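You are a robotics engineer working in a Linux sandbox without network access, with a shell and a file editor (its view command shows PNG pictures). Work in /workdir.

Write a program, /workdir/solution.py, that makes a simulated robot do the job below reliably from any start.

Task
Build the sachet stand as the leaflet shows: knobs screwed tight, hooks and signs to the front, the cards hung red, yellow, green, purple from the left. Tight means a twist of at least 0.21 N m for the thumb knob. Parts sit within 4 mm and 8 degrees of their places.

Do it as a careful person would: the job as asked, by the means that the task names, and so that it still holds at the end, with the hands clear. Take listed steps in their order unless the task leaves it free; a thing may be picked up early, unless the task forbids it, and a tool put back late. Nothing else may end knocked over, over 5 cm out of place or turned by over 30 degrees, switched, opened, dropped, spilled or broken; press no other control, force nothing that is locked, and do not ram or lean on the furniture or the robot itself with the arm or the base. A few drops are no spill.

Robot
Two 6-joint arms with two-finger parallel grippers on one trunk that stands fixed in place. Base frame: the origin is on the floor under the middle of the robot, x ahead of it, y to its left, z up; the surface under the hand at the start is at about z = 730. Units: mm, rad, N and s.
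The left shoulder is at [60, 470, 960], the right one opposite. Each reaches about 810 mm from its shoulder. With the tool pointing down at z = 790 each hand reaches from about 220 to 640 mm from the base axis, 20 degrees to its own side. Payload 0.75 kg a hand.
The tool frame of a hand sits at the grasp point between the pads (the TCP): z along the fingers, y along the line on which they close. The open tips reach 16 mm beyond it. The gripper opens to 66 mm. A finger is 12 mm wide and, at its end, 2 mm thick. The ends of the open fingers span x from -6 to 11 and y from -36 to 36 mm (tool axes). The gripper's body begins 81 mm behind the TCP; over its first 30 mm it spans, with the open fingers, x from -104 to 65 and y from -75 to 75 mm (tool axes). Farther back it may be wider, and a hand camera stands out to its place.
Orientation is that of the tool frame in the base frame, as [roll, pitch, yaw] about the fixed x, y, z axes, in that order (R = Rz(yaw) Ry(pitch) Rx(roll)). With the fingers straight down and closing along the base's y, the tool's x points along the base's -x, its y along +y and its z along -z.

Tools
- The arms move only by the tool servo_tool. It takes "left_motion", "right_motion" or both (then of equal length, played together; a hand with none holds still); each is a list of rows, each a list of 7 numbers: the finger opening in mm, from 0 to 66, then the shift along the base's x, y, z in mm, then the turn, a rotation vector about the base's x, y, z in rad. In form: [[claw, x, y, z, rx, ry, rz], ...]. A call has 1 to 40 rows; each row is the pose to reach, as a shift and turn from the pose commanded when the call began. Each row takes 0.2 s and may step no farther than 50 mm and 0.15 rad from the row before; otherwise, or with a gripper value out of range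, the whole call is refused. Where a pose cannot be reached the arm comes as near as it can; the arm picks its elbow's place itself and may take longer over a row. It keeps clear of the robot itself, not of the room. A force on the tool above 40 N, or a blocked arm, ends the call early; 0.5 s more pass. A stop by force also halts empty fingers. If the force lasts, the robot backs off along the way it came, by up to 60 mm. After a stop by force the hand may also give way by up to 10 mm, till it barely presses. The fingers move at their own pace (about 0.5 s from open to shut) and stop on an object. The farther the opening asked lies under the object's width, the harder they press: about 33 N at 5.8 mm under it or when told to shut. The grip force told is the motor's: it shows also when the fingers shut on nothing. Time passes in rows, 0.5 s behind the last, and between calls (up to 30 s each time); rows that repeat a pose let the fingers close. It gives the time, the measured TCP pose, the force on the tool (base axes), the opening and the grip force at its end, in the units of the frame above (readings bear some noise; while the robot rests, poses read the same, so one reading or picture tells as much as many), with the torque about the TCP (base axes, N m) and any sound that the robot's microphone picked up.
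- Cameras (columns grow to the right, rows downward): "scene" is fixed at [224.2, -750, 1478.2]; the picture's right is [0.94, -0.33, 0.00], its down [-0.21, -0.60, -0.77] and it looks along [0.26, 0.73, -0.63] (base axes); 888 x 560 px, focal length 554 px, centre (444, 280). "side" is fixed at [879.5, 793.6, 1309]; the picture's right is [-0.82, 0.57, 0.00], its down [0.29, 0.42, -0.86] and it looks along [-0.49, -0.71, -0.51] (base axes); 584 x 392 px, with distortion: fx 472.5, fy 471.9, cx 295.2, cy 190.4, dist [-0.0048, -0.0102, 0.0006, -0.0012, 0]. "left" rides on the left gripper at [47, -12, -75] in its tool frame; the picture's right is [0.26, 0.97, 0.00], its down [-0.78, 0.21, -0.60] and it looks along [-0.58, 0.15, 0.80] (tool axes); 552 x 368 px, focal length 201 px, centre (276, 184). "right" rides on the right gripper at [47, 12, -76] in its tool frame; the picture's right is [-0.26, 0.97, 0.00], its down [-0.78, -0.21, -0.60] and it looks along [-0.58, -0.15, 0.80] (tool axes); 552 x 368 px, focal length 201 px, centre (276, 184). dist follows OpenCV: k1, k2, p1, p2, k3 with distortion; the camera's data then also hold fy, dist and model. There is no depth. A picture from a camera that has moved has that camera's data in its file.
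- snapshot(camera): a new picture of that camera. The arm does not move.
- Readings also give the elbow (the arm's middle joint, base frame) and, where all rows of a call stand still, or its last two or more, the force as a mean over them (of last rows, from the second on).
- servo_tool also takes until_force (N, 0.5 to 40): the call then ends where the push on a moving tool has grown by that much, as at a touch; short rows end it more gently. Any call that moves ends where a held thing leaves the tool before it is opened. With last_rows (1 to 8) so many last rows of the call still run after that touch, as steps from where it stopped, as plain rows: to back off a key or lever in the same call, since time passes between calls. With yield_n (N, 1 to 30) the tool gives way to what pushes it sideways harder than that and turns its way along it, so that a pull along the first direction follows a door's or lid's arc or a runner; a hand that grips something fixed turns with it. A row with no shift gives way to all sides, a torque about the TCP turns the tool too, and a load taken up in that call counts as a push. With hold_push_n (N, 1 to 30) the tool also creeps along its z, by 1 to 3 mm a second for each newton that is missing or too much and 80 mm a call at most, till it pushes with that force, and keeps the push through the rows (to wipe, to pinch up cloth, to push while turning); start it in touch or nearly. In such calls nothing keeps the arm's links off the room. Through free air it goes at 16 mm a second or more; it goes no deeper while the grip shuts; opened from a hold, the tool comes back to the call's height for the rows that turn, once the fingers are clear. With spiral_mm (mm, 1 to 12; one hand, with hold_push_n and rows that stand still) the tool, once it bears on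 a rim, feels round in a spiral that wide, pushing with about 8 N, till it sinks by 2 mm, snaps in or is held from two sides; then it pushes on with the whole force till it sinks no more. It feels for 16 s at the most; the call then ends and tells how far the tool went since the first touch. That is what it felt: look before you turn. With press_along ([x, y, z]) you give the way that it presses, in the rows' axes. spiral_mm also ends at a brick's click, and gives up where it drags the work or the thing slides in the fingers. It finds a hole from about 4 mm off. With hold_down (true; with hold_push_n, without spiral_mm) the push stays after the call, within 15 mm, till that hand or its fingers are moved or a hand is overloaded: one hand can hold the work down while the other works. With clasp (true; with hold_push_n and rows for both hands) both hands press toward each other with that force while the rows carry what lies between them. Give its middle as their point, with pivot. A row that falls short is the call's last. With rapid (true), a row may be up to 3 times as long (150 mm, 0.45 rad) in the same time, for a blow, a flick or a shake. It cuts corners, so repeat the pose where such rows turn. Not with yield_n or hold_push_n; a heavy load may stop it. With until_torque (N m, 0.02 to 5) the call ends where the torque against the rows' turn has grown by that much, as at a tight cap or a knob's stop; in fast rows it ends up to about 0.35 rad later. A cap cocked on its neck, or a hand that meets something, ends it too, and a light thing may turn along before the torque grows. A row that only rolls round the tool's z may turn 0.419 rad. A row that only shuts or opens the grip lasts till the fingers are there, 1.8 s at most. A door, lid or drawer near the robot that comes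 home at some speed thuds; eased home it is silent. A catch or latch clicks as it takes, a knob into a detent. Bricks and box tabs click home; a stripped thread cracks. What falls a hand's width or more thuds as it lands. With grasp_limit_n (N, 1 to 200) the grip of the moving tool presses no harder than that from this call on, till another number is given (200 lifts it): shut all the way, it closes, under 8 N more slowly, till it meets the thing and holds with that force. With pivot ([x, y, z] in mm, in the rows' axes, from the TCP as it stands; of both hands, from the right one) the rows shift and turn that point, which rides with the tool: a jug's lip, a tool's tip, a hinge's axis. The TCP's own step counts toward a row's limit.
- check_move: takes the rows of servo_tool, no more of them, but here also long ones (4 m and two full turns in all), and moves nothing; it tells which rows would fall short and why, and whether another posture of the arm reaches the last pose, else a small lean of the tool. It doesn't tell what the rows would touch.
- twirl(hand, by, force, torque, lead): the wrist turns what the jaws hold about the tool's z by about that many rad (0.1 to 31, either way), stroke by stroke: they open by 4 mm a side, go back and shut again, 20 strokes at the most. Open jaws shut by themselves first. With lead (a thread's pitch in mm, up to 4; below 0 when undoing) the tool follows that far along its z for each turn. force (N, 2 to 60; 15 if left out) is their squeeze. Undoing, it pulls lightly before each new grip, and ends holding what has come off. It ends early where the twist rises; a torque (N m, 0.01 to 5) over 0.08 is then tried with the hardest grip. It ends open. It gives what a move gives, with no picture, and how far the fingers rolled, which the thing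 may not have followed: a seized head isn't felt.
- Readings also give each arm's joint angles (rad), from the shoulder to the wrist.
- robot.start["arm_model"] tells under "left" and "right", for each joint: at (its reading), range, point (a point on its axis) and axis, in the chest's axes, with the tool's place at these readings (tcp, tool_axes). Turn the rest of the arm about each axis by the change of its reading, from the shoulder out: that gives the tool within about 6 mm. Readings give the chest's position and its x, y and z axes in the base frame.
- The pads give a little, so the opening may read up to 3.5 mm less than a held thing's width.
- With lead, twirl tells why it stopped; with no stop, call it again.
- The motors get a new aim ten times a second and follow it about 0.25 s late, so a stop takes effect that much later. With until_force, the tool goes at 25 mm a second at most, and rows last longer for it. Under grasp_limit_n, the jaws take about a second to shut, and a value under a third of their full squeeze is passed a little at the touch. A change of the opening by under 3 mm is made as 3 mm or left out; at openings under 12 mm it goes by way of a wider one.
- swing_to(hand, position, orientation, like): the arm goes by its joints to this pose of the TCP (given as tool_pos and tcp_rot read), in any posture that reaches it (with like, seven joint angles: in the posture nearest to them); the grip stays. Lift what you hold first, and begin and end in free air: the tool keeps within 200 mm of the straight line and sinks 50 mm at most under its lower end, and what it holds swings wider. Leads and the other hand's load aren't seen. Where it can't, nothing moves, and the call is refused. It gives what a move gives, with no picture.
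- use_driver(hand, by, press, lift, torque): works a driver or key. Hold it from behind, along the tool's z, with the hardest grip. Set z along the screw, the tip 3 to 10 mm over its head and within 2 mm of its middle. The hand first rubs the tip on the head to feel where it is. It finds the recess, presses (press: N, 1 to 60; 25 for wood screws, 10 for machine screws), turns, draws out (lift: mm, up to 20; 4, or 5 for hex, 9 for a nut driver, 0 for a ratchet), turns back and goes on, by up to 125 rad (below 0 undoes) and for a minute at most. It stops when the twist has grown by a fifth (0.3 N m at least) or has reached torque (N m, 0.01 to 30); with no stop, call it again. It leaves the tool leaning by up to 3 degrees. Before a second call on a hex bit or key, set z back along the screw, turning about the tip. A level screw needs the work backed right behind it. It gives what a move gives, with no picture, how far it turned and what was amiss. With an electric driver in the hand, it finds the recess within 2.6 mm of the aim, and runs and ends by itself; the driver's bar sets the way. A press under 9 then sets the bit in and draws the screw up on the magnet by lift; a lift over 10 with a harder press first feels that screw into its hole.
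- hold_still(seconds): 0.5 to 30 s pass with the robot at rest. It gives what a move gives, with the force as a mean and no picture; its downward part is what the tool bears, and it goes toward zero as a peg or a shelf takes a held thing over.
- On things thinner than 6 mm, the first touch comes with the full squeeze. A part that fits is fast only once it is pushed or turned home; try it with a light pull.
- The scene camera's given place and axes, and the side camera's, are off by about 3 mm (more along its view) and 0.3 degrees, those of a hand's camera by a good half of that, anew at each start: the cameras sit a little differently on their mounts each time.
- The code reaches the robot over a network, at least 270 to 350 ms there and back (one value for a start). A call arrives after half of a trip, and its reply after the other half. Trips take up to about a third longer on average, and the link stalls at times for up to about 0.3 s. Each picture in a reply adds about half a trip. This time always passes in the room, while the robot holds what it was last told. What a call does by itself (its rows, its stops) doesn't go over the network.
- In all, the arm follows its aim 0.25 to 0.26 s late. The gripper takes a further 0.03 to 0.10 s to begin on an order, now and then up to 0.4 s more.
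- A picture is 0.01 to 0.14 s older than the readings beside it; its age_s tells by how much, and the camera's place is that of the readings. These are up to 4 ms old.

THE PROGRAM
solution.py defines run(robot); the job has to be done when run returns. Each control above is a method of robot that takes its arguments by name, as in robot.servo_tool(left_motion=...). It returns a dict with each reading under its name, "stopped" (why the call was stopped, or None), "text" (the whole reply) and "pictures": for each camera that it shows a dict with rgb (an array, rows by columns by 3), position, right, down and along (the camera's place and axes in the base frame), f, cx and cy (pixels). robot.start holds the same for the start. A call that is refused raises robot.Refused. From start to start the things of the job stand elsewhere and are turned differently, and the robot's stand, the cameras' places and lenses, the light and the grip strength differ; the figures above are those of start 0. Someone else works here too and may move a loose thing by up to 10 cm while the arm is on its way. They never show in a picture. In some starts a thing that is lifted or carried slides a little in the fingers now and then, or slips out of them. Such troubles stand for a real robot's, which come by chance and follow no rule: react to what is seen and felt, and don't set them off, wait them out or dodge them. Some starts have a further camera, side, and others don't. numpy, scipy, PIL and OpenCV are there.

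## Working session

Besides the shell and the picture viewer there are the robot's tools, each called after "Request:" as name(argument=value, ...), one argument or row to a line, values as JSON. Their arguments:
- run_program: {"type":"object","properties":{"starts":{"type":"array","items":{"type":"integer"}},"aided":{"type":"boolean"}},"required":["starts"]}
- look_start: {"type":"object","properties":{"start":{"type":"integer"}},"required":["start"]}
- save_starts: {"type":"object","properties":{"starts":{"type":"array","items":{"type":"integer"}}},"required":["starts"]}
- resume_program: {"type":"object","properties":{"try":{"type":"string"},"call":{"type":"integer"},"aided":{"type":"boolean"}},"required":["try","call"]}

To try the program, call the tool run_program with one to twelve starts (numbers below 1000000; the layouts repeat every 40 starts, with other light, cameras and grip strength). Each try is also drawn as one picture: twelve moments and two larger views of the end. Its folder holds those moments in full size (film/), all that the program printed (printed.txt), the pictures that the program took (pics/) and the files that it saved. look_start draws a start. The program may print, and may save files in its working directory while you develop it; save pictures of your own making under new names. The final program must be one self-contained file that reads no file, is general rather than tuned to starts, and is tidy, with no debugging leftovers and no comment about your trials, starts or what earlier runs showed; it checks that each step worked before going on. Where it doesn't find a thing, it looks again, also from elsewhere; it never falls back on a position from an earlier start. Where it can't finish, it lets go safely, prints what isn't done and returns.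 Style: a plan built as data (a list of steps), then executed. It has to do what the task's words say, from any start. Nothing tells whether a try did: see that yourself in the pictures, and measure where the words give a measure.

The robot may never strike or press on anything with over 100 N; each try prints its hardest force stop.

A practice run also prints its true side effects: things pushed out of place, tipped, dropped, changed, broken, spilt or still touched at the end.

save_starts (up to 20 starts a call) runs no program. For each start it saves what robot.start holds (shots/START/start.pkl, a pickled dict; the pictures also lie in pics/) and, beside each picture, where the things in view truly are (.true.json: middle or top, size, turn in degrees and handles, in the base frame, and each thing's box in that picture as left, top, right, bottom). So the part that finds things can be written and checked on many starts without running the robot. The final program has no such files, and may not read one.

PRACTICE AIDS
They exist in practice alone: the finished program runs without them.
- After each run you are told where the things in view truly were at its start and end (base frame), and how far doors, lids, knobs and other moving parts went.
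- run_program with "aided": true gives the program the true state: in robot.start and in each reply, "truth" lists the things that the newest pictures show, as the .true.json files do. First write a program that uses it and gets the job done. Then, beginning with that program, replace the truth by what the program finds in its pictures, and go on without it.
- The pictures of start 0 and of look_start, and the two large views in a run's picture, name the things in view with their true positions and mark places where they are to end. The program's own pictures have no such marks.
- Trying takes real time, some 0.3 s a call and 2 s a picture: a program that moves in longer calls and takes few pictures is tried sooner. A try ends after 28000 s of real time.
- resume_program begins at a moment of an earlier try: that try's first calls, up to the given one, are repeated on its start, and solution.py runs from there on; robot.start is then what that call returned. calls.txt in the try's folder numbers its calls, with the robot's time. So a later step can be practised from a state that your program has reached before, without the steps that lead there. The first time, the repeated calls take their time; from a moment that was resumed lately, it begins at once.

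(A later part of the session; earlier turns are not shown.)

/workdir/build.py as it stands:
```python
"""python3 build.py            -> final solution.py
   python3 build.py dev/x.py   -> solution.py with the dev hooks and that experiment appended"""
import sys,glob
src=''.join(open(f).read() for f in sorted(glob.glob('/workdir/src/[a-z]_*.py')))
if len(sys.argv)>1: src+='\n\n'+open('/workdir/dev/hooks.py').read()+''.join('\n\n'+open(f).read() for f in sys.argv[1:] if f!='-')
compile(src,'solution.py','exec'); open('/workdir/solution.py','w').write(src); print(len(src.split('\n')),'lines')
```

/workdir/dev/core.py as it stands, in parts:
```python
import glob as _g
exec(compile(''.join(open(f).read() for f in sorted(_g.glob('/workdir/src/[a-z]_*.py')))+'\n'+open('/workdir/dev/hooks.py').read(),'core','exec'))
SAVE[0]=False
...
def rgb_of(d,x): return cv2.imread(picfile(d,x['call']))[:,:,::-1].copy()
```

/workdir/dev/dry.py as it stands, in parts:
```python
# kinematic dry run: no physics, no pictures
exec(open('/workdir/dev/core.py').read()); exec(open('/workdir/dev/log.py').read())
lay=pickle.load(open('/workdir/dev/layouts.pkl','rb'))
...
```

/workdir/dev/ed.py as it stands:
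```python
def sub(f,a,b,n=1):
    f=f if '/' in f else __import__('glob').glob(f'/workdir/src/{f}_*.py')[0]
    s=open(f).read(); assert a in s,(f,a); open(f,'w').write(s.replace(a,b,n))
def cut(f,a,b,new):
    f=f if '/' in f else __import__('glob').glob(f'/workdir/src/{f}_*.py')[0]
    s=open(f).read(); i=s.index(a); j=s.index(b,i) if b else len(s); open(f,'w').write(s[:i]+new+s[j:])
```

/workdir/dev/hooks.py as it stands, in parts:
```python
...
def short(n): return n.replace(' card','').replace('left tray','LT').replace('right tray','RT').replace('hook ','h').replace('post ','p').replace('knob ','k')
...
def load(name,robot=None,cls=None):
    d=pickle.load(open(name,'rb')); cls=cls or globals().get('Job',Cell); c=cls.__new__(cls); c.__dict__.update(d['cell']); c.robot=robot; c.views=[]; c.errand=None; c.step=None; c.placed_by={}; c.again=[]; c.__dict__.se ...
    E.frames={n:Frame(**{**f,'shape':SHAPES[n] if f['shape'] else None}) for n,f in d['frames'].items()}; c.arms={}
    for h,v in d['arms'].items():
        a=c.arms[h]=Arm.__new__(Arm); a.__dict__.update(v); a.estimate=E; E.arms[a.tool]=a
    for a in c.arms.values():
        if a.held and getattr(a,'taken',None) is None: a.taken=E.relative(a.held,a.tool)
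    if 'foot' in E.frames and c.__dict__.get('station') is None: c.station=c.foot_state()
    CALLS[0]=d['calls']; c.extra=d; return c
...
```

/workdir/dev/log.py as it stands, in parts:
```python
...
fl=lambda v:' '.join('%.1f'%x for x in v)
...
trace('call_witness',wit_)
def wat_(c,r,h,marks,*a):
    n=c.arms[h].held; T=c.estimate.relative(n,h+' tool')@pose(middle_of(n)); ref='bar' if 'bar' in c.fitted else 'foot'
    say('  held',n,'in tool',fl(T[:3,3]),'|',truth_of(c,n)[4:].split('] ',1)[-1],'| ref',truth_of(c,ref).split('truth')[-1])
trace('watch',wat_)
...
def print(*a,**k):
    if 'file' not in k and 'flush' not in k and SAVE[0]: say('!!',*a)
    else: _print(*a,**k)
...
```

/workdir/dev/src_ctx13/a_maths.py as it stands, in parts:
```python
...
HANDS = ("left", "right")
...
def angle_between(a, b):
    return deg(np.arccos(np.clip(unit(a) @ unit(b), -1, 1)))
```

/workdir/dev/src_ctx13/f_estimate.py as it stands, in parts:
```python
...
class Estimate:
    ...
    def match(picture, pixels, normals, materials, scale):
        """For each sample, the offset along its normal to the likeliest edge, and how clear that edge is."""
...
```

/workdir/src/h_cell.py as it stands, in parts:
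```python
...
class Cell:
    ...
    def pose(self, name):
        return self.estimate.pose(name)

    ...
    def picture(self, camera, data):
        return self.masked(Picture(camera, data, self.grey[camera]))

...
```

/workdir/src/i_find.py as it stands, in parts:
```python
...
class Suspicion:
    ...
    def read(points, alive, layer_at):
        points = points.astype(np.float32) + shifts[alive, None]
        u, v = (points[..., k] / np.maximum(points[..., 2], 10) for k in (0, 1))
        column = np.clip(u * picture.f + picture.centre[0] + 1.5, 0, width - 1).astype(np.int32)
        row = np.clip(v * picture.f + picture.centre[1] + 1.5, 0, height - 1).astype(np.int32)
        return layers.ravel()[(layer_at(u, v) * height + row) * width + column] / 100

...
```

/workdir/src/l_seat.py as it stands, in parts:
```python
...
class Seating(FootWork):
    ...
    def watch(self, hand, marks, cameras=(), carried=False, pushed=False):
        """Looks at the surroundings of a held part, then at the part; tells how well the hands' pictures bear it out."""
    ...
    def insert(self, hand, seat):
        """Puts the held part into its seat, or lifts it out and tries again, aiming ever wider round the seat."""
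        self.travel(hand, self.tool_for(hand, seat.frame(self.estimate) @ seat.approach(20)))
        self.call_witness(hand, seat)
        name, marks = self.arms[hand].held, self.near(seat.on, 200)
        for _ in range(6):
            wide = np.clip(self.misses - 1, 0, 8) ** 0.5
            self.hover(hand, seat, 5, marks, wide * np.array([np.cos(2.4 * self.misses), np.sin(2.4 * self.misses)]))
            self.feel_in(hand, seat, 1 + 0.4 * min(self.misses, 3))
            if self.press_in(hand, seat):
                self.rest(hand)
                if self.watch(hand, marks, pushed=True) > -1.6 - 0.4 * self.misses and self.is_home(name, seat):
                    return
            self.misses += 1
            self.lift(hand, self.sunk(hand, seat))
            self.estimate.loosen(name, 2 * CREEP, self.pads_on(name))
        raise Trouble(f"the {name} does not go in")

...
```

```bash
cd /workdir; wc -l src/*.py | tail -1; python3 - <<'EOF'
exec(open('/workdir/dev/ed.py').read())
sub('/workdir/dev/hooks.py',"c.__dict__.setdefault('unsurveyed',set());","c.__dict__.setdefault('unsurveyed',set()); c.__dict__.setdefault('overviews',sorted(set(c.grey)-set(HANDS)));")
sub('/workdir/dev/log.py',"def wat_(c,r,h,marks,*a):","def wat_(c,r,h,marks,*a,**k):")
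sub('/workdir/dev/log.py',"say('  held',n,'in tool',fl(T[:3,3]),'|',","say('  held',n,'in tool',fl(T[:3,3]),'| ev %.1f'%r,")
EOF
cat dev/rp.py | head -20
cat > dev/pushed.py <<'EOF'
# replay of the watches after a push
exec(open('/workdir/dev/core.py').read())
import sys,glob,re
say=lambda *a,**k:None
def cases(d):
    first=False
    for line in open(d+'/log.txt',errors='ignore'):
        if 'push_home' in line: first=True
        if 'lifted' in line or 'hover' in line: first=False
        m=re.match(r'\[(\d+) .*held (.*) in tool (.*) \| .*t(\d+) truth d\[(.*?)\] y(-?\d+) t(\d+) .*ref +d\[(.*?)\]',line)
        if not m or not first or m[2]=='bar': continue
        first=False; n=int(m[1]); xs=[(f,pickle.load(open(f,'rb'))) for k in range(n-3,n+1) for f in glob.glob(f'{d}/o/{k:04d}_*.pkl')]
        xs=sorted([(f,x) for f,x in xs if x['calls']==n],key=lambda v:os.path.getmtime(v[0])); xs=[(f,x) for f,x in xs if x['names']!=[m[2]] and x['camera'] in HANDS]
        if xs: yield n,xs,m[2],int(m[4]),int(m[7])
for d in sys.argv[1:]:
    out=[]
    for n,xs,name,t_est,t_true in cases(d):
        c=load(xs[0][0]); h=[h for h in HANDS if c.arms[h].held==name][0]; pics={x['camera']:c.picture(x['camera'],dict(x['data'],rgb=rgb_of(d,x))) for f,x in xs}
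        c.snap=lambda cam:pics[cam]
        ev=c.watch(h,xs[0][1]['names'],pushed=True); t=angle_between(c.pose(name)[:3,2],Z)
        out.append('%s%d %s %.1f%s'%('!'*(abs(t-t_true)>6),n,short(name)[:3],ev,' (%d was %d true %d)'%(t,t_est,t_true) if max(t,t_est,t_true)>7 else ''))
    print(d[-11:],'; '.join(out),flush=True)
EOF
cd dev; time python3 pushed.py ../runs/046_start*
```

```text
  2993 total
from core import *
import glob,re
def pic_of(c,d,f):
    x=pickle.load(open(f,'rb'))
    ps=[p for k in range(x['call']-2,x['call']+60) for p in glob.glob(f"{d}/pics/{k:03d}_{x['camera']}.json")]
    p=min(ps,key=lambda p:norm(np.array(json.load(open(p))['position'])-x['data']['position'])+1e-4*abs(int(os.path.basename(p).split('_')[0])-x['call']-x['call']/90))[:-4]+'png'
    return c.picture(x['camera'],dict(x['data'],rgb=cv2.imread(p)[:,:,::-1].copy()))
def watches(d,kind):
    """yields (call, cell before the held part's looks, pictures, held name, truth offset, ref offset)"""
    for line in open(d+'/log.txt',errors='ignore'):
        m=re.match(r'\[(\d+) .*held (.*) in tool (.*) \| .*truth d\[(.*?)\].*ref +d\[(.*?)\]',line)
        if not m or kind not in m[2]: continue
        n=int(m[1]); fs=[f for k in range(n-3,n+1) for f in sorted(glob.glob(f'{d}/o/{k:04d}_*.pkl'),key=os.path.getmtime)]
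        fs=[f for f in sorted(fs,key=os.path.getmtime) if pickle.load(open(f,'rb'))['names']==[m[2]]]
        fs=[f for f in fs if pickle.load(open(f,'rb'))['calls']==n]
        if not fs: continue
        c=load(fs[0]); yield n,c,[pic_of(c,d,f) for f in fs],m[2],np.array(m[3].split(),float),np.array(m[4].split(),float)-np.array(m[5].split(),float)
046_start40 
046_start41 
046_start42 Traceback (most recent call last):
  File "/workdir/dev/pushed.py", line 21, in <module>
    out.append('%s%d %s %.1f%s'%('!'*(abs(t-t_true)>6),n,short(name)[:3],ev,' (%d was %d true %d)'%(t,t_est,t_true) if max(t,t_est,t_true)>7 else ''))
                                 ~~~^^~~~~~~~~~~~~~~~~
TypeError: can't multiply sequence by non-int of type 'numpy.bool'

real	0m0.753s
user	0m0.966s
sys	0m0.111s
```

```bash
cd /workdir/dev; sed -i "s/'!'\*(abs(t-t_true)>6)/'!'*int(abs(t-t_true)>6)/" pushed.py; time python3 pushed.py ../runs/046_start*; for s in 41 42 56; do tail -2 ../runs/046_start$s/log.txt | cut -c1-200; done
```

```text
046_start40 
046_start41 
046_start42 
046_start50 103 pla 2.7; 145 p1 8.3; 204 p1 5.6; 238 p2 7.6; 403 k1 3.6; 511 k2 5.0; 602 h1 3.0; 632 h1 3.3; 664 h4 3.9; 699 h4 2.8; 738 h3 1.9; 768 h2 3.0
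046_start53 151 pla 5.1; 186 p1 6.3; 228 p2 7.1; 314 k1 3.2; 327 k1 3.4; 453 k2 5.5; 545 h1 3.3; 573 h1 3.4; 604 h3 3.4; 639 h3 3.7; 671 h2 2.2; 703 h4 4.3; 863 hea 6.7
046_start55 136 pla 2.7; 172 p1 4.5; 224 p1 4.9; 257 p2 4.8; 339 k1 3.3; 440 k2 4.4; 541 h3 4.9; 576 h3 4.5; 616 h2 3.8; 650 h2 3.9; 702 h1 3.1; 733 h1 3.5; 763 h4 4.8; 797 h4 3.0; 959 hea 5.6
046_start56 
046_start57 244 pla 2.1; 283 p1 6.0; 314 p2 7.3; 434 k2 3.4; 595 k1 2.7; 689 h3 5.1; 719 h3 2.5; 750 h2 2.8; 779 h2 1.5; 806 h4 2.4; 834 h1 4.8; 1001 hea 1.3
046_start58 299 pla 2.7; 339 p2 7.0; 375 p2 7.4; 413 p1 7.2; 533 k1 3.3; 678 k2 5.4; 776 h3 4.1; 808 h3 3.1; 844 h2 3.5; 871 h2 3.5; 908 h1 0.9; 945 h4 2.1; 970 h4 4.0
046_start59 103 pla 2.5; 143 p2 6.8; 181 p2 6.4; 221 p1 4.0; 302 k1 3.4; 410 k2 5.2; 510 h4 3.4; 537 h4 4.2; 569 h3 3.4; 601 h3 4.3; 644 h1 1.6; 662 h1 3.5; 702 h2 3.6; 864 hea 5.5; 929 hea 6.2; 968 hea 6.5
046_start60 465 pla 3.2; 497 p1 5.4; 529 p2 5.0; 598 k1 4.8; 740 k2 2.7; 845 h2 0.9; 884 h3 2.5; 916 h4 2.9; 950 h1 4.7
046_start61 102 pla 2.6; 137 p1 5.3; 177 p2 6.8; 321 k1 3.6 (10 was 10 true 10); 333 k1 3.9 (42 was 44 true 44); 354 k1 3.1 (39 was 1 true 41)
[44 112]   look left z2.0 foot:95/434 (0.1s)
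[45 112]   look scene z1.2 foot:86/82 (0.1s)
[64 138]   look scene z1.8 RT:89/270 LT:90/181 foot:0/7 plate:76/25 header:93/44 red:93/56 yellow:96/62 green:95/46 purple:96/62 p1:92/79 p2:84/82 h1:88/31 h2:90/32 h3:94/32 h4:91/30 k1:78/27 k2:81/27
[65 138]   look side z2.2 RT:84/100 LT:80/221 foot:17/186 header:100/7 red:28/28 green:64/28 purple:36/27 p1:93/111 p2:83/104 h1:89/38 h2:94/37 h3:96/37 h4:90/33 k1:82/29 k2:79/20 bar:84/387 (0.4s)
[43 109] pulled 85 (300.5 -70.6 771.3 | -179.9 30.6 -86.2) gap 31.0 sq 22 F [ 14.   5. -12.]
[47 116]   look right z2.8 foot:83/278 LT:79/77 h1:63/19 h2:86/26 h3:82/19 h4:84/32 (0.2s)
real	0m44.804s
user	1m13.917s
sys	0m0.681s
```

```bash
cd /workdir; python3 - <<'EOF'
exec(open('/workdir/dev/ed.py').read())
sub('l','> -1.6 - 0.4 * self.misses','> -0.5 * (1 + self.misses)')
EOF
cat dev/dryall.py | head -70; cd dev; (timeout 280 python3 dryall.py 23 2>&1 | tail -8) & (timeout 280 python3 dryall.py 30 2>&1 | tail -8); wait
```

```text
exec(open('/workdir/dev/dry.py').read())
import sys,time
WIT='-w' in sys.argv; VERB[0]='-vv' in sys.argv
class D2(Dry):
    def verify(s,*a): return []
    def inspect(s): pass
    def urge(s,hand,path,*a): s.follow(hand,path if s.arms[hand].held else path[:-1])
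    def watch(s,*a,**k): return []
    def hang(s,hand,seat):
        s.travel(hand,s.on_wire(hand,seat.on,WIRE[2,1]-28)); s.call_witness(hand,seat); s.slide(hand,s.on_wire(hand,seat.on,HANG_Y,1.5))
    def roll_call(s,*a): pass
    def snap(s,camera): return s.picture(camera,s.robot.start['pictures'][camera])
    def call_witness(s,hand,seat):
        if WIT: t=time.time(); Dry.call_witness(s,hand,seat); s.note.append('w%.1f'%(time.time()-t) if s.witness else 'NOW')
    def settle(s,*a,**k): return 0
    def fingers(s,hand,opening,**k):
        a=s.arms[hand]; a.opening=opening; a.gap=opening if opening else (KINDS[kind_of(s.errand.name)].grips[s.errand.grip].width if s.errand else 31); return a.gap
    def insert(s,hand,seat):
        s.travel(hand,s.tool_for(hand,seat.frame(s.estimate)@seat.approach(20))); s.call_witness(hand,seat); s.slide(hand,s.tool_for(hand,seat.frame(s.estimate)))
    lay_bar=insert
    def lift(s,hand,snug,beyond=12): s.slide(hand,shifted(s.arms[hand].true_pose(),max(snug-3.5,0.1)*Z)); Dry.lift(s,hand,3.5*(snug>0),beyond)
    def screw(s,name):
        h=s.straddle(name); s.slide(h,backed(s.arms[h].true_pose(),45)); s.note.append('screw'+h[0].upper())
    def pick_up(s,names,goals,relays):
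        Dry.pick_up(s,names,goals,relays); e=s.errand; g=KINDS[kind_of(e.name)].grips[s.shunned[-1][2]].pose
        s.note.append('%s%s%d%s(%.0f)'%(short(e.name)[:3],e.hand[0].upper(),angle_between(g[:3,2],-Z),'*'*(KINDS[kind_of(e.name)].grips[s.shunned[-1][2]].cost>9)+'^'*(e.seat.on=='left tray'),min(s.costs))); s.costs=[]
    def way_for(s,*a,**k):
        r=Dry.way_for(s,*a,**k); s.costs.append(r[0]); return r
def true_loose(c):
    E=c.estimate; L=c.pose('left tray')
    for k in ('plate','header'): pass
def go(n,first=3):
    c=dry(n,D2); c.note=[]; c.costs=[]; t=time.time(); fails=[]
    for st_ in PLAN[first:-2]:
        try: st_.action(c,*st_.arguments)
        except Trouble as e:
            fails.append(f'{st_.title}: {e}'); 
            er=c.errand; c.errand=None
            for h,a in c.arms.items():
                if a.held: c.release(h,None)
                a.q=a.solve(leaning((260,-400*SIDE[h],1060)))
            if st_.action==Job.fit_bar:
                c.estimate.put('bar','foot',pose((0,30,208)),np.zeros(6)); c.fitted['bar']='bar'
            elif st_.action not in (Job.fit_sign,Job.fit_card,Job.tighten): break
        if st_.action==Job.bring_foot: c.note.append('foot(%.0f,%.0f,%.0f)'%(*c.foot_state()[:2],deg(c.foot_state()[2])))
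    print(n,'%.0fs'%(time.time()-t),' '.join(c.note) if '-v' in sys.argv else c.note[0],'FAIL' if fails else '',fails or '',flush=True); return c
if __name__=='__main__':
    for n in [int(a) for a in sys.argv[1:] if a.isdigit()]: go(n)
30 30s foot(352,-3,-91)  
23 60s foot(357,-75,-92)  
```

```bash
cd /workdir; python3 build.py dev/log.py; du -sh runs; df -h /workdir | tail -1; free -m
```

```text
3161 lines
10G	runs
/dev/vda        252G   12G   70G  15% /
               total        used        free      shared  buff/cache   available
Mem:            3984         389        3350          13         511        3595
Swap:              0           0           0
```

Request:
run_program(
  starts=[63,64,65,66,67,68,70,71,73,74],
  aided=true,
)

```text
start 63: the program ran to its end; ended at 2199 s after 1040 calls; force stops 13, the hardest at 44 N; side effects: none; picture: runs/047_start63/film.png
truly, at the start (base frame, mm): sachet stand foot middle [571.0, -55.0, 755.0], turned 76.0 degrees; sachet price plate middle [403.0, -380.0, 764.0], turned -88.0 degrees; cross bar middle [470.0, 399.0, 750.0], turned -16.0 degrees; square post middle [619.0, 306.0, 851.0], turned -93.0 degrees; square post middle [615.0, 236.0, 851.0], turned -93.0 degrees; display hook middle [433.0, 312.0, 754.0], turned -93.0 degrees; display hook middle [431.0, 264.0, 754.0], turned -93.0 degrees; display hook middle [428.0, 216.0, 754.0], turned -93.0 degrees; display hook middle [425.0, 168.0, 754.0], turned -93.0 degrees; spice header middle [493.0, -377.0, 769.0], turned -88.0 degrees; chilli sachet card middle [616.0, -341.0, 813.0], turned -88.0 degrees; turmeric sachet card middle [621.0, -469.0, 813.0], turned -88.0 degrees; mint sachet card middle [614.0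, -277.0, 813.0], turned -88.0 degrees; masala sachet card middle [619.0, -405.0, 813.0], turned -88.0 degrees; thumb knob middle [616.0, 170.0, 746.0], turned -93.0 degrees; thumb knob middle [566.0, 177.0, 746.0], turned 59.0 degrees
truly, at the end (base frame, mm): sachet stand foot middle [385.0, -69.0, 755.0], turned -86.0 degrees; sachet price plate middle [338.0, -73.0, 764.0], turned -86.0 degrees; cross bar middle [413.0, -67.0, 945.0], turned -86.0 degrees; square post middle [424.0, -200.0, 851.0], turned -87.0 degrees; square post middle [404.0, 67.0, 851.0], turned -177.0 degrees; display hook middle [377.0, -100.0, 953.0], turned -86.0 degrees; display hook middle [369.0, 23.0, 953.0], turned -86.0 degrees; display hook middle [373.0, -39.0, 953.0], turned -86.0 degrees; display hook middle [382.0, -162.0, 953.0], turned -86.0 degrees; spice header middle [421.0, -66.0, 972.0], turned -86.0 degrees; chilli sachet card middle [366.0, 23.0, 897.0], turned -87.0 degrees; turmeric sachet card middle [369.0, -39.0, 897.0], turned -86.0 degrees; mint sachet card middle [370.0, -101.0, 897.0], turned -86.0 degrees; masala sachet card middle [379.0, -163.0, 897.0], turned -87.0 degrees; thumb knob middle [404.0, 67.0, 960.0], turned 148.0 degrees; thumb knob middle [423.0, -200.0, 960.0], turned -81.0 degrees
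done; cpu 158

start 64: the program ran to its end; ended at 1737 s after 743 calls; force stops 0; side effects: none; picture: runs/047_start64/film.png
truly, at the start (base frame, mm): sachet stand foot middle [343.0, -111.0, 755.0], turned -108.0 degrees; sachet price plate middle [281.0, -472.0, 764.0], turned -83.0 degrees; cross bar middle [415.0, 311.0, 753.0], turned -4.0 degrees; square post middle [521.0, 251.0, 851.0], turned -94.0 degrees; square post middle [517.0, 181.0, 851.0], turned -94.0 degrees; display hook middle [336.0, 258.0, 754.0], turned -94.0 degrees; display hook middle [333.0, 210.0, 754.0], turned -94.0 degrees; display hook middle [330.0, 162.0, 754.0], turned -94.0 degrees; display hook middle [327.0, 114.0, 754.0], turned -94.0 degrees; spice header middle [370.0, -460.0, 769.0], turned -83.0 degrees; chilli sachet card middle [490.0, -413.0, 813.0], turned -83.0 degrees; turmeric sachet card middle [506.0, -540.0, 813.0], turned -83.0 degrees; mint sachet card middle [482.0, -350.0, 813.0], turned -83.0 degrees; masala sachet card middle [498.0, -477.0, 813.0], turned -83.0 degrees; thumb knob middle [518.0, 116.0, 746.0], turned -94.0 degrees; thumb knob middle [456.0, 102.0, 746.0], turned 101.0 degrees
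truly, at the end (base frame, mm): sachet stand foot middle [290.0, -115.0, 755.0], turned -88.0 degrees; sachet price plate middle [243.0, -117.0, 764.0], turned -88.0 degrees; cross bar middle [318.0, -114.0, 945.0], turned -88.0 degrees; square post middle [324.0, -247.0, 851.0], turned 91.0 degrees; square post middle [315.0, 20.0, 851.0], turned -89.0 degrees; display hook middle [279.0, -84.0, 953.0], turned -88.0 degrees; display hook middle [284.0, -209.0, 953.0], turned -88.0 degrees; display hook middle [281.0, -147.0, 953.0], turned -88.0 degrees; display hook middle [276.0, -22.0, 953.0], turned -88.0 degrees; spice header middle [331.0, -114.0, 972.0], turned -88.0 degrees; chilli sachet card middle [272.0, -22.0, 897.0], turned -90.0 degrees; turmeric sachet card middle [273.0, -85.0, 897.0], turned -87.0 degrees; mint sachet card middle [278.0, -147.0, 897.0], turned -88.0 degrees; masala sachet card middle [280.0, -209.0, 897.0], turned -87.0 degrees; thumb knob middle [323.0, -247.0, 960.0], turned -37.0 degrees; thumb knob middle [314.0, 20.0, 960.0], turned 58.0 degrees
done; cpu 164

start 65: the program ran to its end; ended at 1989 s after 890 calls; force stops 0; side effects: none; picture: runs/047_start65/film.png
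truly, at the start (base frame, mm): sachet stand foot middle [447.0, -9.0, 755.0], turned -62.0 degrees; sachet price plate middle [347.0, -356.0, 764.0], turned -95.0 degrees; cross bar middle [508.0, 449.0, 750.0], turned -164.0 degrees; square post middle [561.0, 365.0, 851.0], turned -87.0 degrees; square post middle [564.0, 295.0, 851.0], turned -87.0 degrees; display hook middle [406.0, 358.0, 750.0], turned -84.0 degrees; display hook middle [378.0, 302.0, 754.0], turned -87.0 degrees; display hook middle [380.0, 255.0, 754.0], turned -87.0 degrees; display hook middle [383.0, 207.0, 754.0], turned -87.0 degrees; spice header middle [437.0, -364.0, 769.0], turned -95.0 degrees; chilli sachet card middle [564.0, -342.0, 813.0], turned -95.0 degrees; turmeric sachet card middle [554.0, -469.0, 813.0], turned -95.0 degrees; mint sachet card middle [570.0, -278.0, 813.0], turned -95.0 degrees; masala sachet card middle [559.0, -406.0, 813.0], turned -95.0 degrees; thumb knob middle [573.0, 230.0, 746.0], turned -87.0 degrees; thumb knob middle [519.0, 209.0, 746.0], turned 83.0 degrees
truly, at the end (base frame, mm): sachet stand foot middle [316.0, -25.0, 755.0], turned -88.0 degrees; sachet price plate middle [269.0, -26.0, 764.0], turned -88.0 degrees; cross bar middle [345.0, -24.0, 945.0], turned -88.0 degrees; square post middle [341.0, 110.0, 851.0], turned -89.0 degrees; square post middle [350.0, -158.0, 851.0], turned -179.0 degrees; display hook middle [311.0, -119.0, 953.0], turned -88.0 degrees; display hook middle [306.0, 5.0, 953.0], turned -88.0 degrees; display hook middle [308.0, -57.0, 953.0], turned -88.0 degrees; display hook middle [303.0, 67.0, 953.0], turned -88.0 degrees; spice header middle [353.0, -24.0, 972.0], turned -88.0 degrees; chilli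 sachet card middle [297.0, 67.0, 897.0], turned -90.0 degrees; turmeric sachet card middle [303.0, 5.0, 897.0], turned -90.0 degrees; mint sachet card middle [303.0, -57.0, 897.0], turned -89.0 degrees; masala sachet card middle [308.0, -119.0, 897.0], turned -87.0 degrees; thumb knob middle [349.0, -158.0, 960.0], turned 54.0 degrees; thumb knob middle [340.0, 110.0, 960.0], turned -38.0 degrees
done; cpu 144

start 66: the program ran to its end; ended at 2175 s after 1062 calls; force stops 9, the hardest at 40 N; side effects: none; picture: runs/047_start66/film.png
truly, at the start (base frame, mm): sachet stand foot middle [487.0, 1.0, 755.0], turned 89.0 degrees; sachet price plate middle [297.0, -362.0, 764.0], turned -76.0 degrees; cross bar middle [412.0, 449.0, 745.0], turned -75.0 degrees; square post middle [498.0, 400.0, 851.0], turned -85.0 degrees; square post middle [505.0, 331.0, 851.0], turned -85.0 degrees; display hook middle [314.0, 378.0, 754.0], turned -85.0 degrees; display hook middle [318.0, 331.0, 754.0], turned -85.0 degrees; display hook middle [323.0, 283.0, 754.0], turned -85.0 degrees; display hook middle [364.0, 255.0, 749.0], turned 95.0 degrees; spice header middle [384.0, -340.0, 769.0], turned -76.0 degrees; chilli sachet card middle [498.0, -278.0, 813.0], turned -76.0 degrees; turmeric sachet card middle [529.0, -402.0, 813.0], turned -76.0 degrees; mint sachet card middle [482.0, -216.0, 813.0], turned -76.0 degrees; masala sachet card middle [513.0, -340.0, 813.0], turned -76.0 degrees; thumb knob middle [516.0, 266.0, 746.0], turned -85.0 degrees; thumb knob middle [446.0, 260.0, 746.0], turned -85.0 degrees
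truly, at the end (base frame, mm): sachet stand foot middle [281.0, -32.0, 755.0], turned -101.0 degrees; sachet price plate middle [236.0, -23.0, 764.0], turned -101.0 degrees; cross bar middle [311.0, -38.0, 945.0], turned -101.0 degrees; square post middle [285.0, -169.0, 851.0], turned -101.0 degrees; square post middle [336.0, 95.0, 851.0], turned -101.0 degrees; display hook middle [279.0, 0.0, 953.0], turned -101.0 degrees; display hook middle [291.0, 61.0, 953.0], turned -101.0 degrees; display hook middle [267.0, -61.0, 953.0], turned -101.0 degrees; display hook middle [255.0, -121.0, 953.0], turned -101.0 degrees; spice header middle [320.0, -40.0, 972.0], turned -101.0 degrees; chilli sachet card middle [287.0, 62.0, 897.0], turned -101.0 degrees; turmeric sachet card middle [274.0, 1.0, 897.0], turned -101.0 degrees; mint sachet card middle [262.0, -59.0, 897.0], turned -102.0 degrees; masala sachet card middle [251.0, -121.0, 897.0], turned -101.0 degrees; thumb knob middle [285.0, -169.0, 960.0], turned 131.0 degrees; thumb knob middle [336.0, 95.0, 960.0], turned 133.0 degrees
done; cpu 182

start 67: the program ran to its end; ended at 2209 s after 1179 calls; force stops 7, the hardest at 40 N; side effects: none; picture: runs/047_start67/film.png
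truly, at the start (base frame, mm): sachet stand foot middle [508.0, 7.0, 755.0], turned -20.0 degrees; sachet price plate middle [382.0, -367.0, 764.0], turned -84.0 degrees; cross bar middle [491.0, 414.0, 749.0], turned -7.0 degrees; square post middle [580.0, 333.0, 851.0], turned -87.0 degrees; square post middle [583.0, 263.0, 851.0], turned -87.0 degrees; display hook middle [394.0, 319.0, 754.0], turned -87.0 degrees; display hook middle [365.0, 265.0, 743.0], turned -108.0 degrees; display hook middle [399.0, 223.0, 754.0], turned -87.0 degrees; display hook middle [401.0, 175.0, 754.0], turned -87.0 degrees; spice header middle [472.0, -358.0, 769.0], turned -84.0 degrees; chilli sachet card middle [593.0, -313.0, 813.0], turned -84.0 degrees; turmeric sachet card middle [606.0, -441.0, 813.0], turned -84.0 degrees; mint sachet card middle [586.0, -250.0, 813.0], turned -84.0 degrees; masala sachet card middle [600.0, -377.0, 813.0], turned -84.0 degrees; thumb knob middle [609.0, 180.0, 746.0], turned 2.0 degrees; thumb knob middle [521.0, 195.0, 746.0], turned -87.0 degrees
truly, at the end (base frame, mm): sachet stand foot middle [377.0, -61.0, 755.0], turned -84.0 degrees; sachet price plate middle [330.0, -66.0, 764.0], turned -84.0 degrees; cross bar middle [492.0, 414.0, 749.0], turned -7.0 degrees; square post middle [415.0, -265.0, 851.0], turned -87.0 degrees; square post middle [584.0, 263.0, 851.0], turned -87.0 degrees; display hook middle [396.0, 320.0, 754.0], turned -87.0 degrees; display hook middle [366.0, 265.0, 743.0], turned -108.0 degrees; display hook middle [400.0, 224.0, 754.0], turned -87.0 degrees; display hook middle [402.0, 176.0, 754.0], turned -87.0 degrees; spice header middle [472.0, -358.0, 769.0], turned -84.0 degrees; chilli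 sachet card middle [593.0, -314.0, 813.0], turned -84.0 degrees; turmeric sachet card middle [606.0, -441.0, 813.0], turned -84.0 degrees; mint sachet card middle [587.0, -250.0, 813.0], turned -84.0 degrees; masala sachet card middle [600.0, -377.0, 813.0], turned -84.0 degrees; thumb knob middle [610.0, 180.0, 746.0], turned 2.0 degrees; thumb knob middle [522.0, 195.0, 746.0], turned -87.0 degrees
failed at 5 stand the right post in its socket

start 68: the program ran to its end; ended at 2250 s after 1067 calls; force stops 13, the hardest at 40 N; side effects: none; picture: runs/047_start68/film.png
truly, at the start (base frame, mm): sachet stand foot middle [473.0, -5.0, 755.0], turned 133.0 degrees; sachet price plate middle [424.0, -397.0, 764.0], turned -83.0 degrees; cross bar middle [352.0, 320.0, 744.0], turned -89.0 degrees; square post middle [616.0, 352.0, 851.0], turned -89.0 degrees; square post middle [617.0, 282.0, 851.0], turned -89.0 degrees; display hook middle [430.0, 343.0, 755.0], turned -89.0 degrees; display hook middle [431.0, 295.0, 754.0], turned -89.0 degrees; display hook middle [432.0, 248.0, 754.0], turned -89.0 degrees; display hook middle [455.0, 189.0, 749.0], turned -105.0 degrees; spice header middle [513.0, -386.0, 769.0], turned -83.0 degrees; chilli sachet card middle [633.0, -338.0, 813.0], turned -83.0 degrees; turmeric sachet card middle [649.0, -465.0, 813.0], turned -83.0 degrees; mint sachet card middle [625.0, -275.0, 813.0], turned -83.0 degrees; masala sachet card middle [641.0, -402.0, 813.0], turned -83.0 degrees; thumb knob middle [631.0, 210.0, 746.0], turned 39.0 degrees; thumb knob middle [553.0, 216.0, 746.0], turned -89.0 degrees
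truly, at the end (base frame, mm): sachet stand foot middle [364.0, 1.0, 755.0], turned -89.0 degrees; sachet price plate middle [317.0, 0.0, 764.0], turned -89.0 degrees; cross bar middle [393.0, 2.0, 945.0], turned -90.0 degrees; square post middle [395.0, -133.0, 851.0], turned 180.0 degrees; square post middle [392.0, 135.0, 851.0], turned 180.0 degrees; display hook middle [355.0, -29.0, 953.0], turned -90.0 degrees; display hook middle [355.0, 33.0, 953.0], turned -90.0 degrees; display hook middle [355.0, -91.0, 953.0], turned -90.0 degrees; display hook middle [355.0, 94.0, 953.0], turned -90.0 degrees; spice header middle [405.0, 1.0, 972.0], turned -90.0 degrees; chilli sachet card middle [349.0, 94.0, 897.0], turned -89.0 degrees; turmeric sachet card middle [349.0, 32.0, 897.0], turned -90.0 degrees; mint sachet card middle [345.0, -29.0, 896.0], turned -91.0 degrees; masala sachet card middle [351.0, -91.0, 897.0], turned -91.0 degrees; thumb knob middle [392.0, 135.0, 960.0], turned -100.0 degrees; thumb knob middle [394.0, -133.0, 960.0], turned 140.0 degrees
done; cpu 175

start 70: the program ran to its end; ended at 2121 s after 1027 calls; force stops 4, the hardest at 40 N; side effects: none; picture: runs/047_start70/film.png
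truly, at the start (base frame, mm): sachet stand foot middle [517.0, -18.0, 755.0], turned 169.0 degrees; sachet price plate middle [358.0, -300.0, 764.0], turned -90.0 degrees; cross bar middle [400.0, 443.0, 750.0], turned -150.0 degrees; square post middle [582.0, 376.0, 851.0], turned -81.0 degrees; square post middle [593.0, 307.0, 851.0], turned -81.0 degrees; display hook middle [399.0, 342.0, 754.0], turned -81.0 degrees; display hook middle [407.0, 295.0, 754.0], turned -81.0 degrees; display hook middle [414.0, 247.0, 754.0], turned -81.0 degrees; display hook middle [421.0, 200.0, 754.0], turned -81.0 degrees; spice header middle [448.0, -299.0, 769.0], turned -90.0 degrees; chilli sachet card middle [573.0, -266.0, 813.0], turned -90.0 degrees; turmeric sachet card middle [574.0, -394.0, 813.0], turned -90.0 degrees; mint sachet card middle [573.0, -202.0, 813.0], turned -90.0 degrees; masala sachet card middle [574.0, -330.0, 813.0], turned -90.0 degrees; thumb knob middle [608.0, 243.0, 746.0], turned -81.0 degrees; thumb knob middle [538.0, 232.0, 746.0], turned -81.0 degrees
truly, at the end (base frame, mm): sachet stand foot middle [390.0, -27.0, 755.0], turned -97.0 degrees; sachet price plate middle [346.0, -22.0, 764.0], turned -97.0 degrees; cross bar middle [419.0, -31.0, 945.0], turned -97.0 degrees; square post middle [434.0, 103.0, 851.0], turned -97.0 degrees; square post middle [404.0, -164.0, 851.0], turned 172.0 degrees; display hook middle [370.0, -119.0, 953.0], turned -97.0 degrees; display hook middle [385.0, 4.0, 953.0], turned -97.0 degrees; display hook middle [377.0, -57.0, 953.0], turned -97.0 degrees; display hook middle [392.0, 66.0, 953.0], turned -97.0 degrees; spice header middle [429.0, -32.0, 972.0], turned -97.0 degrees;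 chilli sachet card middle [386.0, 67.0, 897.0], turned -97.0 degrees; turmeric sachet card middle [380.0, 5.0, 897.0], turned -95.0 degrees; mint sachet card middle [373.0, -57.0, 897.0], turned -98.0 degrees; masala sachet card middle [366.0, -119.0, 897.0], turned -96.0 degrees; thumb knob middle [434.0, 103.0, 960.0], turned -127.0 degrees; thumb knob middle [404.0, -164.0, 960.0], turned -9.0 degrees
done; cpu 181

start 71: the program ran to its end; ended at 1964 s after 927 calls; force stops 12, the hardest at 41 N; side effects: none; picture: runs/047_start71/film.png
truly, at the start (base frame, mm): sachet stand foot middle [516.0, -41.0, 755.0], turned 18.0 degrees; sachet price plate middle [394.0, -332.0, 764.0], turned -99.0 degrees; cross bar middle [469.0, 423.0, 753.0], turned 17.0 degrees; square post middle [589.0, 404.0, 851.0], turned -73.0 degrees; square post middle [610.0, 337.0, 851.0], turned -73.0 degrees; display hook middle [413.0, 345.0, 754.0], turned -73.0 degrees; display hook middle [427.0, 299.0, 754.0], turned -73.0 degrees; display hook middle [441.0, 254.0, 754.0], turned -73.0 degrees; display hook middle [455.0, 208.0, 754.0], turned -73.0 degrees; spice header middle [483.0, -347.0, 769.0], turned -99.0 degrees; chilli sachet card middle [611.0, -336.0, 813.0], turned -99.0 degrees; turmeric sachet card middle [590.0, -463.0, 813.0], turned -99.0 degrees; mint sachet card middle [622.0, -273.0, 813.0], turned -99.0 degrees; masala sachet card middle [601.0, -399.0, 813.0], turned -99.0 degrees; thumb knob middle [633.0, 276.0, 746.0], turned -73.0 degrees; thumb knob middle [554.0, 246.0, 746.0], turned 50.0 degrees
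truly, at the end (base frame, mm): sachet stand foot middle [401.0, -13.0, 755.0], turned -90.0 degrees; sachet price plate middle [357.0, -14.0, 764.0], turned -90.0 degrees; cross bar middle [430.0, -12.0, 945.0], turned -89.0 degrees; square post middle [432.0, -147.0, 851.0], turned 180.0 degrees; square post middle [430.0, 121.0, 851.0], turned -91.0 degrees; display hook middle [393.0, -106.0, 953.0], turned -89.0 degrees; display hook middle [392.0, 18.0, 953.0], turned -89.0 degrees; display hook middle [393.0, -44.0, 953.0], turned -89.0 degrees; display hook middle [391.0, 80.0, 953.0], turned -89.0 degrees; spice header middle [438.0, -12.0, 972.0], turned -89.0 degrees; chilli sachet card middle [385.0, 80.0, 897.0], turned -91.0 degrees; turmeric sachet card middle [387.0, 18.0, 897.0], turned -89.0 degrees; mint sachet card middle [389.0, -44.0, 897.0], turned -90.0 degrees; masala sachet card middle [389.0, -106.0, 897.0], turned -91.0 degrees; thumb knob middle [430.0, 121.0, 960.0], turned -130.0 degrees; thumb knob middle [431.0, -147.0, 960.0], turned -84.0 degrees
done; cpu 159

start 73: the program ran to its end; ended at 479 s after 286 calls; force stops 11, the hardest at 40 N; side effects: none; picture: runs/047_start73/film.png
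truly, at the start (base frame, mm): sachet stand foot middle [436.0, 59.0, 755.0], turned 43.0 degrees; sachet price plate middle [337.0, -264.0, 764.0], turned -95.0 degrees; cross bar middle [430.0, 486.0, 753.0], turned -171.0 degrees; square post middle [548.0, 433.0, 851.0], turned -84.0 degrees; square post middle [555.0, 363.0, 851.0], turned -84.0 degrees; display hook middle [364.0, 410.0, 754.0], turned -84.0 degrees; display hook middle [368.0, 362.0, 754.0], turned -84.0 degrees; display hook middle [373.0, 314.0, 754.0], turned -84.0 degrees; display hook middle [378.0, 267.0, 754.0], turned -84.0 degrees; spice header middle [426.0, -272.0, 769.0], turned -95.0 degrees; chilli sachet card middle [554.0, -252.0, 813.0], turned -95.0 degrees; turmeric sachet card middle [542.0, -379.0, 813.0], turned -95.0 degrees; mint sachet card middle [560.0, -188.0, 813.0], turned -95.0 degrees; masala sachet card middle [548.0, -315.0, 813.0], turned -95.0 degrees; thumb knob middle [566.0, 299.0, 746.0], turned -84.0 degrees; thumb knob middle [507.0, 305.0, 746.0], turned -62.0 degrees
truly, at the end (base frame, mm): sachet stand foot middle [333.0, 23.0, 755.0], turned -94.0 degrees; sachet price plate middle [381.0, -364.0, 764.0], turned -65.0 degrees; cross bar middle [430.0, 486.0, 753.0], turned -171.0 degrees; square post middle [548.0, 433.0, 851.0], turned -84.0 degrees; square post middle [555.0, 363.0, 851.0], turned -84.0 degrees; display hook middle [364.0, 410.0, 754.0], turned -84.0 degrees; display hook middle [368.0, 362.0, 754.0], turned -84.0 degrees; display hook middle [373.0, 314.0, 754.0], turned -84.0 degrees; display hook middle [378.0, 267.0, 754.0], turned -84.0 degrees; spice header middle [427.0, -272.0, 769.0], turned -95.0 degrees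; chilli sachet card middle [554.0, -252.0, 813.0], turned -95.0 degrees; turmeric sachet card middle [542.0, -379.0, 813.0], turned -95.0 degrees; mint sachet card middle [560.0, -188.0, 813.0], turned -95.0 degrees; masala sachet card middle [548.0, -315.0, 813.0], turned -95.0 degrees; thumb knob middle [566.0, 299.0, 746.0], turned -84.0 degrees; thumb knob middle [507.0, 305.0, 746.0], turned -62.0 degrees
failed at 4 put the price plate into its holder

start 74: the program ran to its end; ended at 2306 s after 1107 calls; force stops 9, the hardest at 40 N; side effects: none; picture: runs/047_start74/film.png
truly, at the start (base frame, mm): sachet stand foot middle [487.0, -64.0, 755.0], turned 21.0 degrees; sachet price plate middle [408.0, -358.0, 764.0], turned -87.0 degrees; cross bar middle [526.0, 403.0, 753.0], turned -10.0 degrees; square post middle [625.0, 332.0, 851.0], turned -100.0 degrees; square post middle [613.0, 263.0, 851.0], turned -100.0 degrees; display hook middle [441.0, 358.0, 754.0], turned -100.0 degrees; display hook middle [433.0, 311.0, 754.0], turned -100.0 degrees; display hook middle [425.0, 264.0, 754.0], turned -100.0 degrees; display hook middle [417.0, 216.0, 754.0], turned -100.0 degrees; spice header middle [497.0, -352.0, 769.0], turned -87.0 degrees; chilli sachet card middle [620.0, -313.0, 813.0], turned -87.0 degrees; turmeric sachet card middle [628.0, -441.0, 813.0], turned -87.0 degrees; mint sachet card middle [617.0, -249.0, 813.0], turned -87.0 degrees; masala sachet card middle [624.0, -377.0, 813.0], turned -87.0 degrees; thumb knob middle [607.0, 198.0, 746.0], turned -100.0 degrees; thumb knob middle [532.0, 201.0, 746.0], turned 32.0 degrees
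truly, at the end (base frame, mm): sachet stand foot middle [379.0, -20.0, 755.0], turned -91.0 degrees; sachet price plate middle [332.0, -20.0, 764.0], turned -91.0 degrees; cross bar middle [407.0, -20.0, 945.0], turned -90.0 degrees; square post middle [409.0, 113.0, 851.0], turned -91.0 degrees; square post middle [407.0, -154.0, 851.0], turned 179.0 degrees; display hook middle [369.0, 74.0, 953.0], turned -90.0 degrees; display hook middle [369.0, 12.0, 953.0], turned -90.0 degrees; display hook middle [368.0, -50.0, 953.0], turned -90.0 degrees; display hook middle [368.0, -113.0, 953.0], turned -90.0 degrees; spice header middle [417.0, -19.0, 972.0], turned -91.0 degrees; chilli sachet card middle [364.0, 74.0, 897.0], turned -90.0 degrees; turmeric sachet card middle [363.0, 12.0, 897.0], turned -92.0 degrees; mint sachet card middle [363.0, -50.0, 897.0], turned -92.0 degrees; masala sachet card middle [361.0, -113.0, 897.0], turned -92.0 degrees; thumb knob middle [409.0, 113.0, 960.0], turned 146.0 degrees; thumb knob middle [407.0, -154.0, 960.0], turned -80.0 degrees
done; cpu 202
```

```bash
cd /workdir; cp -r src dev/src_047; for s in 63 64 65 66 67 68 70 71 73 74; do echo "== $s"; grep -a "!!\|CRASH\|thud\|crack" runs/047_start$s/log.txt | cut -c1-140 | head -16; done
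```

```text
== 63
== 64
== 65
[31 84] !! find the parts on the right tray: the red card is not to be seen
[60 146] !! bring the foot within reach: the foot slipped out of the fingers
[107 239] !! bring the foot within reach: the foot has been moved
== 66
[644 1251] !! screw the left knob tight: the knob 1 has caught askew
== 67
[37 102] !! bring the foot within reach: the foot slipped out of the fingers
[61 152] !! bring the foot within reach: the foot slipped out of the fingers
[90 218] !! bring the foot within reach: the foot has been moved
[312 640] !! stand the right post in its socket: the post 1 is stuck
[326 669] !! stand the right post in its socket: the post 1 is stuck
[457 945] !! stand the right post in its socket: the post 1 does not go in
[590 1158] !! stand the right post in its socket: the post 1 does not go in
[600 1175] !! stand the right post in its socket: the right arm was stopped: it fell short
[697 1372] !! stand the right post in its socket: the post 1 does not go in
[824 1590] !! stand the right post in its socket: the post 1 does not go in
[836 1617] !! stand the right post in its socket: the right arm was stopped: it fell short
[846 1633] !! stand the right post in its socket: the right arm was stopped: it fell short
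[1007 1906] !! stand the right post in its socket: the post 1 does not go in
[1153 2142] !! stand the right post in its socket: the post 1 does not go in
[1160 2164] !! stand the right post in its socket: the right arm was stopped: it fell short
== 68
[212 384] !! bring the foot within reach: the foot slipped out of the fingers
[595 1241] !! screw the left knob tight: the knob 1 has caught askew
[957 2002] !! hang the green card: the right tray has been moved
== 70
[34 93] !! bring the foot within reach: the foot slipped out of the fingers
[1013 2093] !! see that all parts have kept their places: the yellow card is not to be seen
== 71
== 73
[4 6] !! find the trays and the foot: the right arm cannot go straight there
[218 398] !! put the price plate into its holder: the right arm was stopped: it fell short
[224 402] !! put the price plate into its holder: the right arm does not reach there
[229 407] !! put the price plate into its holder: the right arm does not reach there
[234 412] !! put the price plate into its holder: the right arm does not reach there
[239 416] !! put the price plate into its holder: the right arm does not reach there
[244 421] !! put the price plate into its holder: the right arm does not reach there
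[249 426] !! put the price plate into its holder: the right arm does not reach there
[254 431] !! put the price plate into its holder: the right arm does not reach there
[259 436] !! put the price plate into its holder: the right arm does not reach there
[264 440] !! put the price plate into its holder: the right arm does not reach there
[269 445] !! put the price plate into its holder: the right arm does not reach there
[274 449] !! put the price plate into its holder: the right arm does not reach there
== 74
[117 235] !! bring the foot within reach: the foot slipped out of the fingers
[446 897] !! lay the cross bar on the posts: the bar does not go onto the studs
[936 1912] !! hang the red card: the wire has missed the card's hole
```

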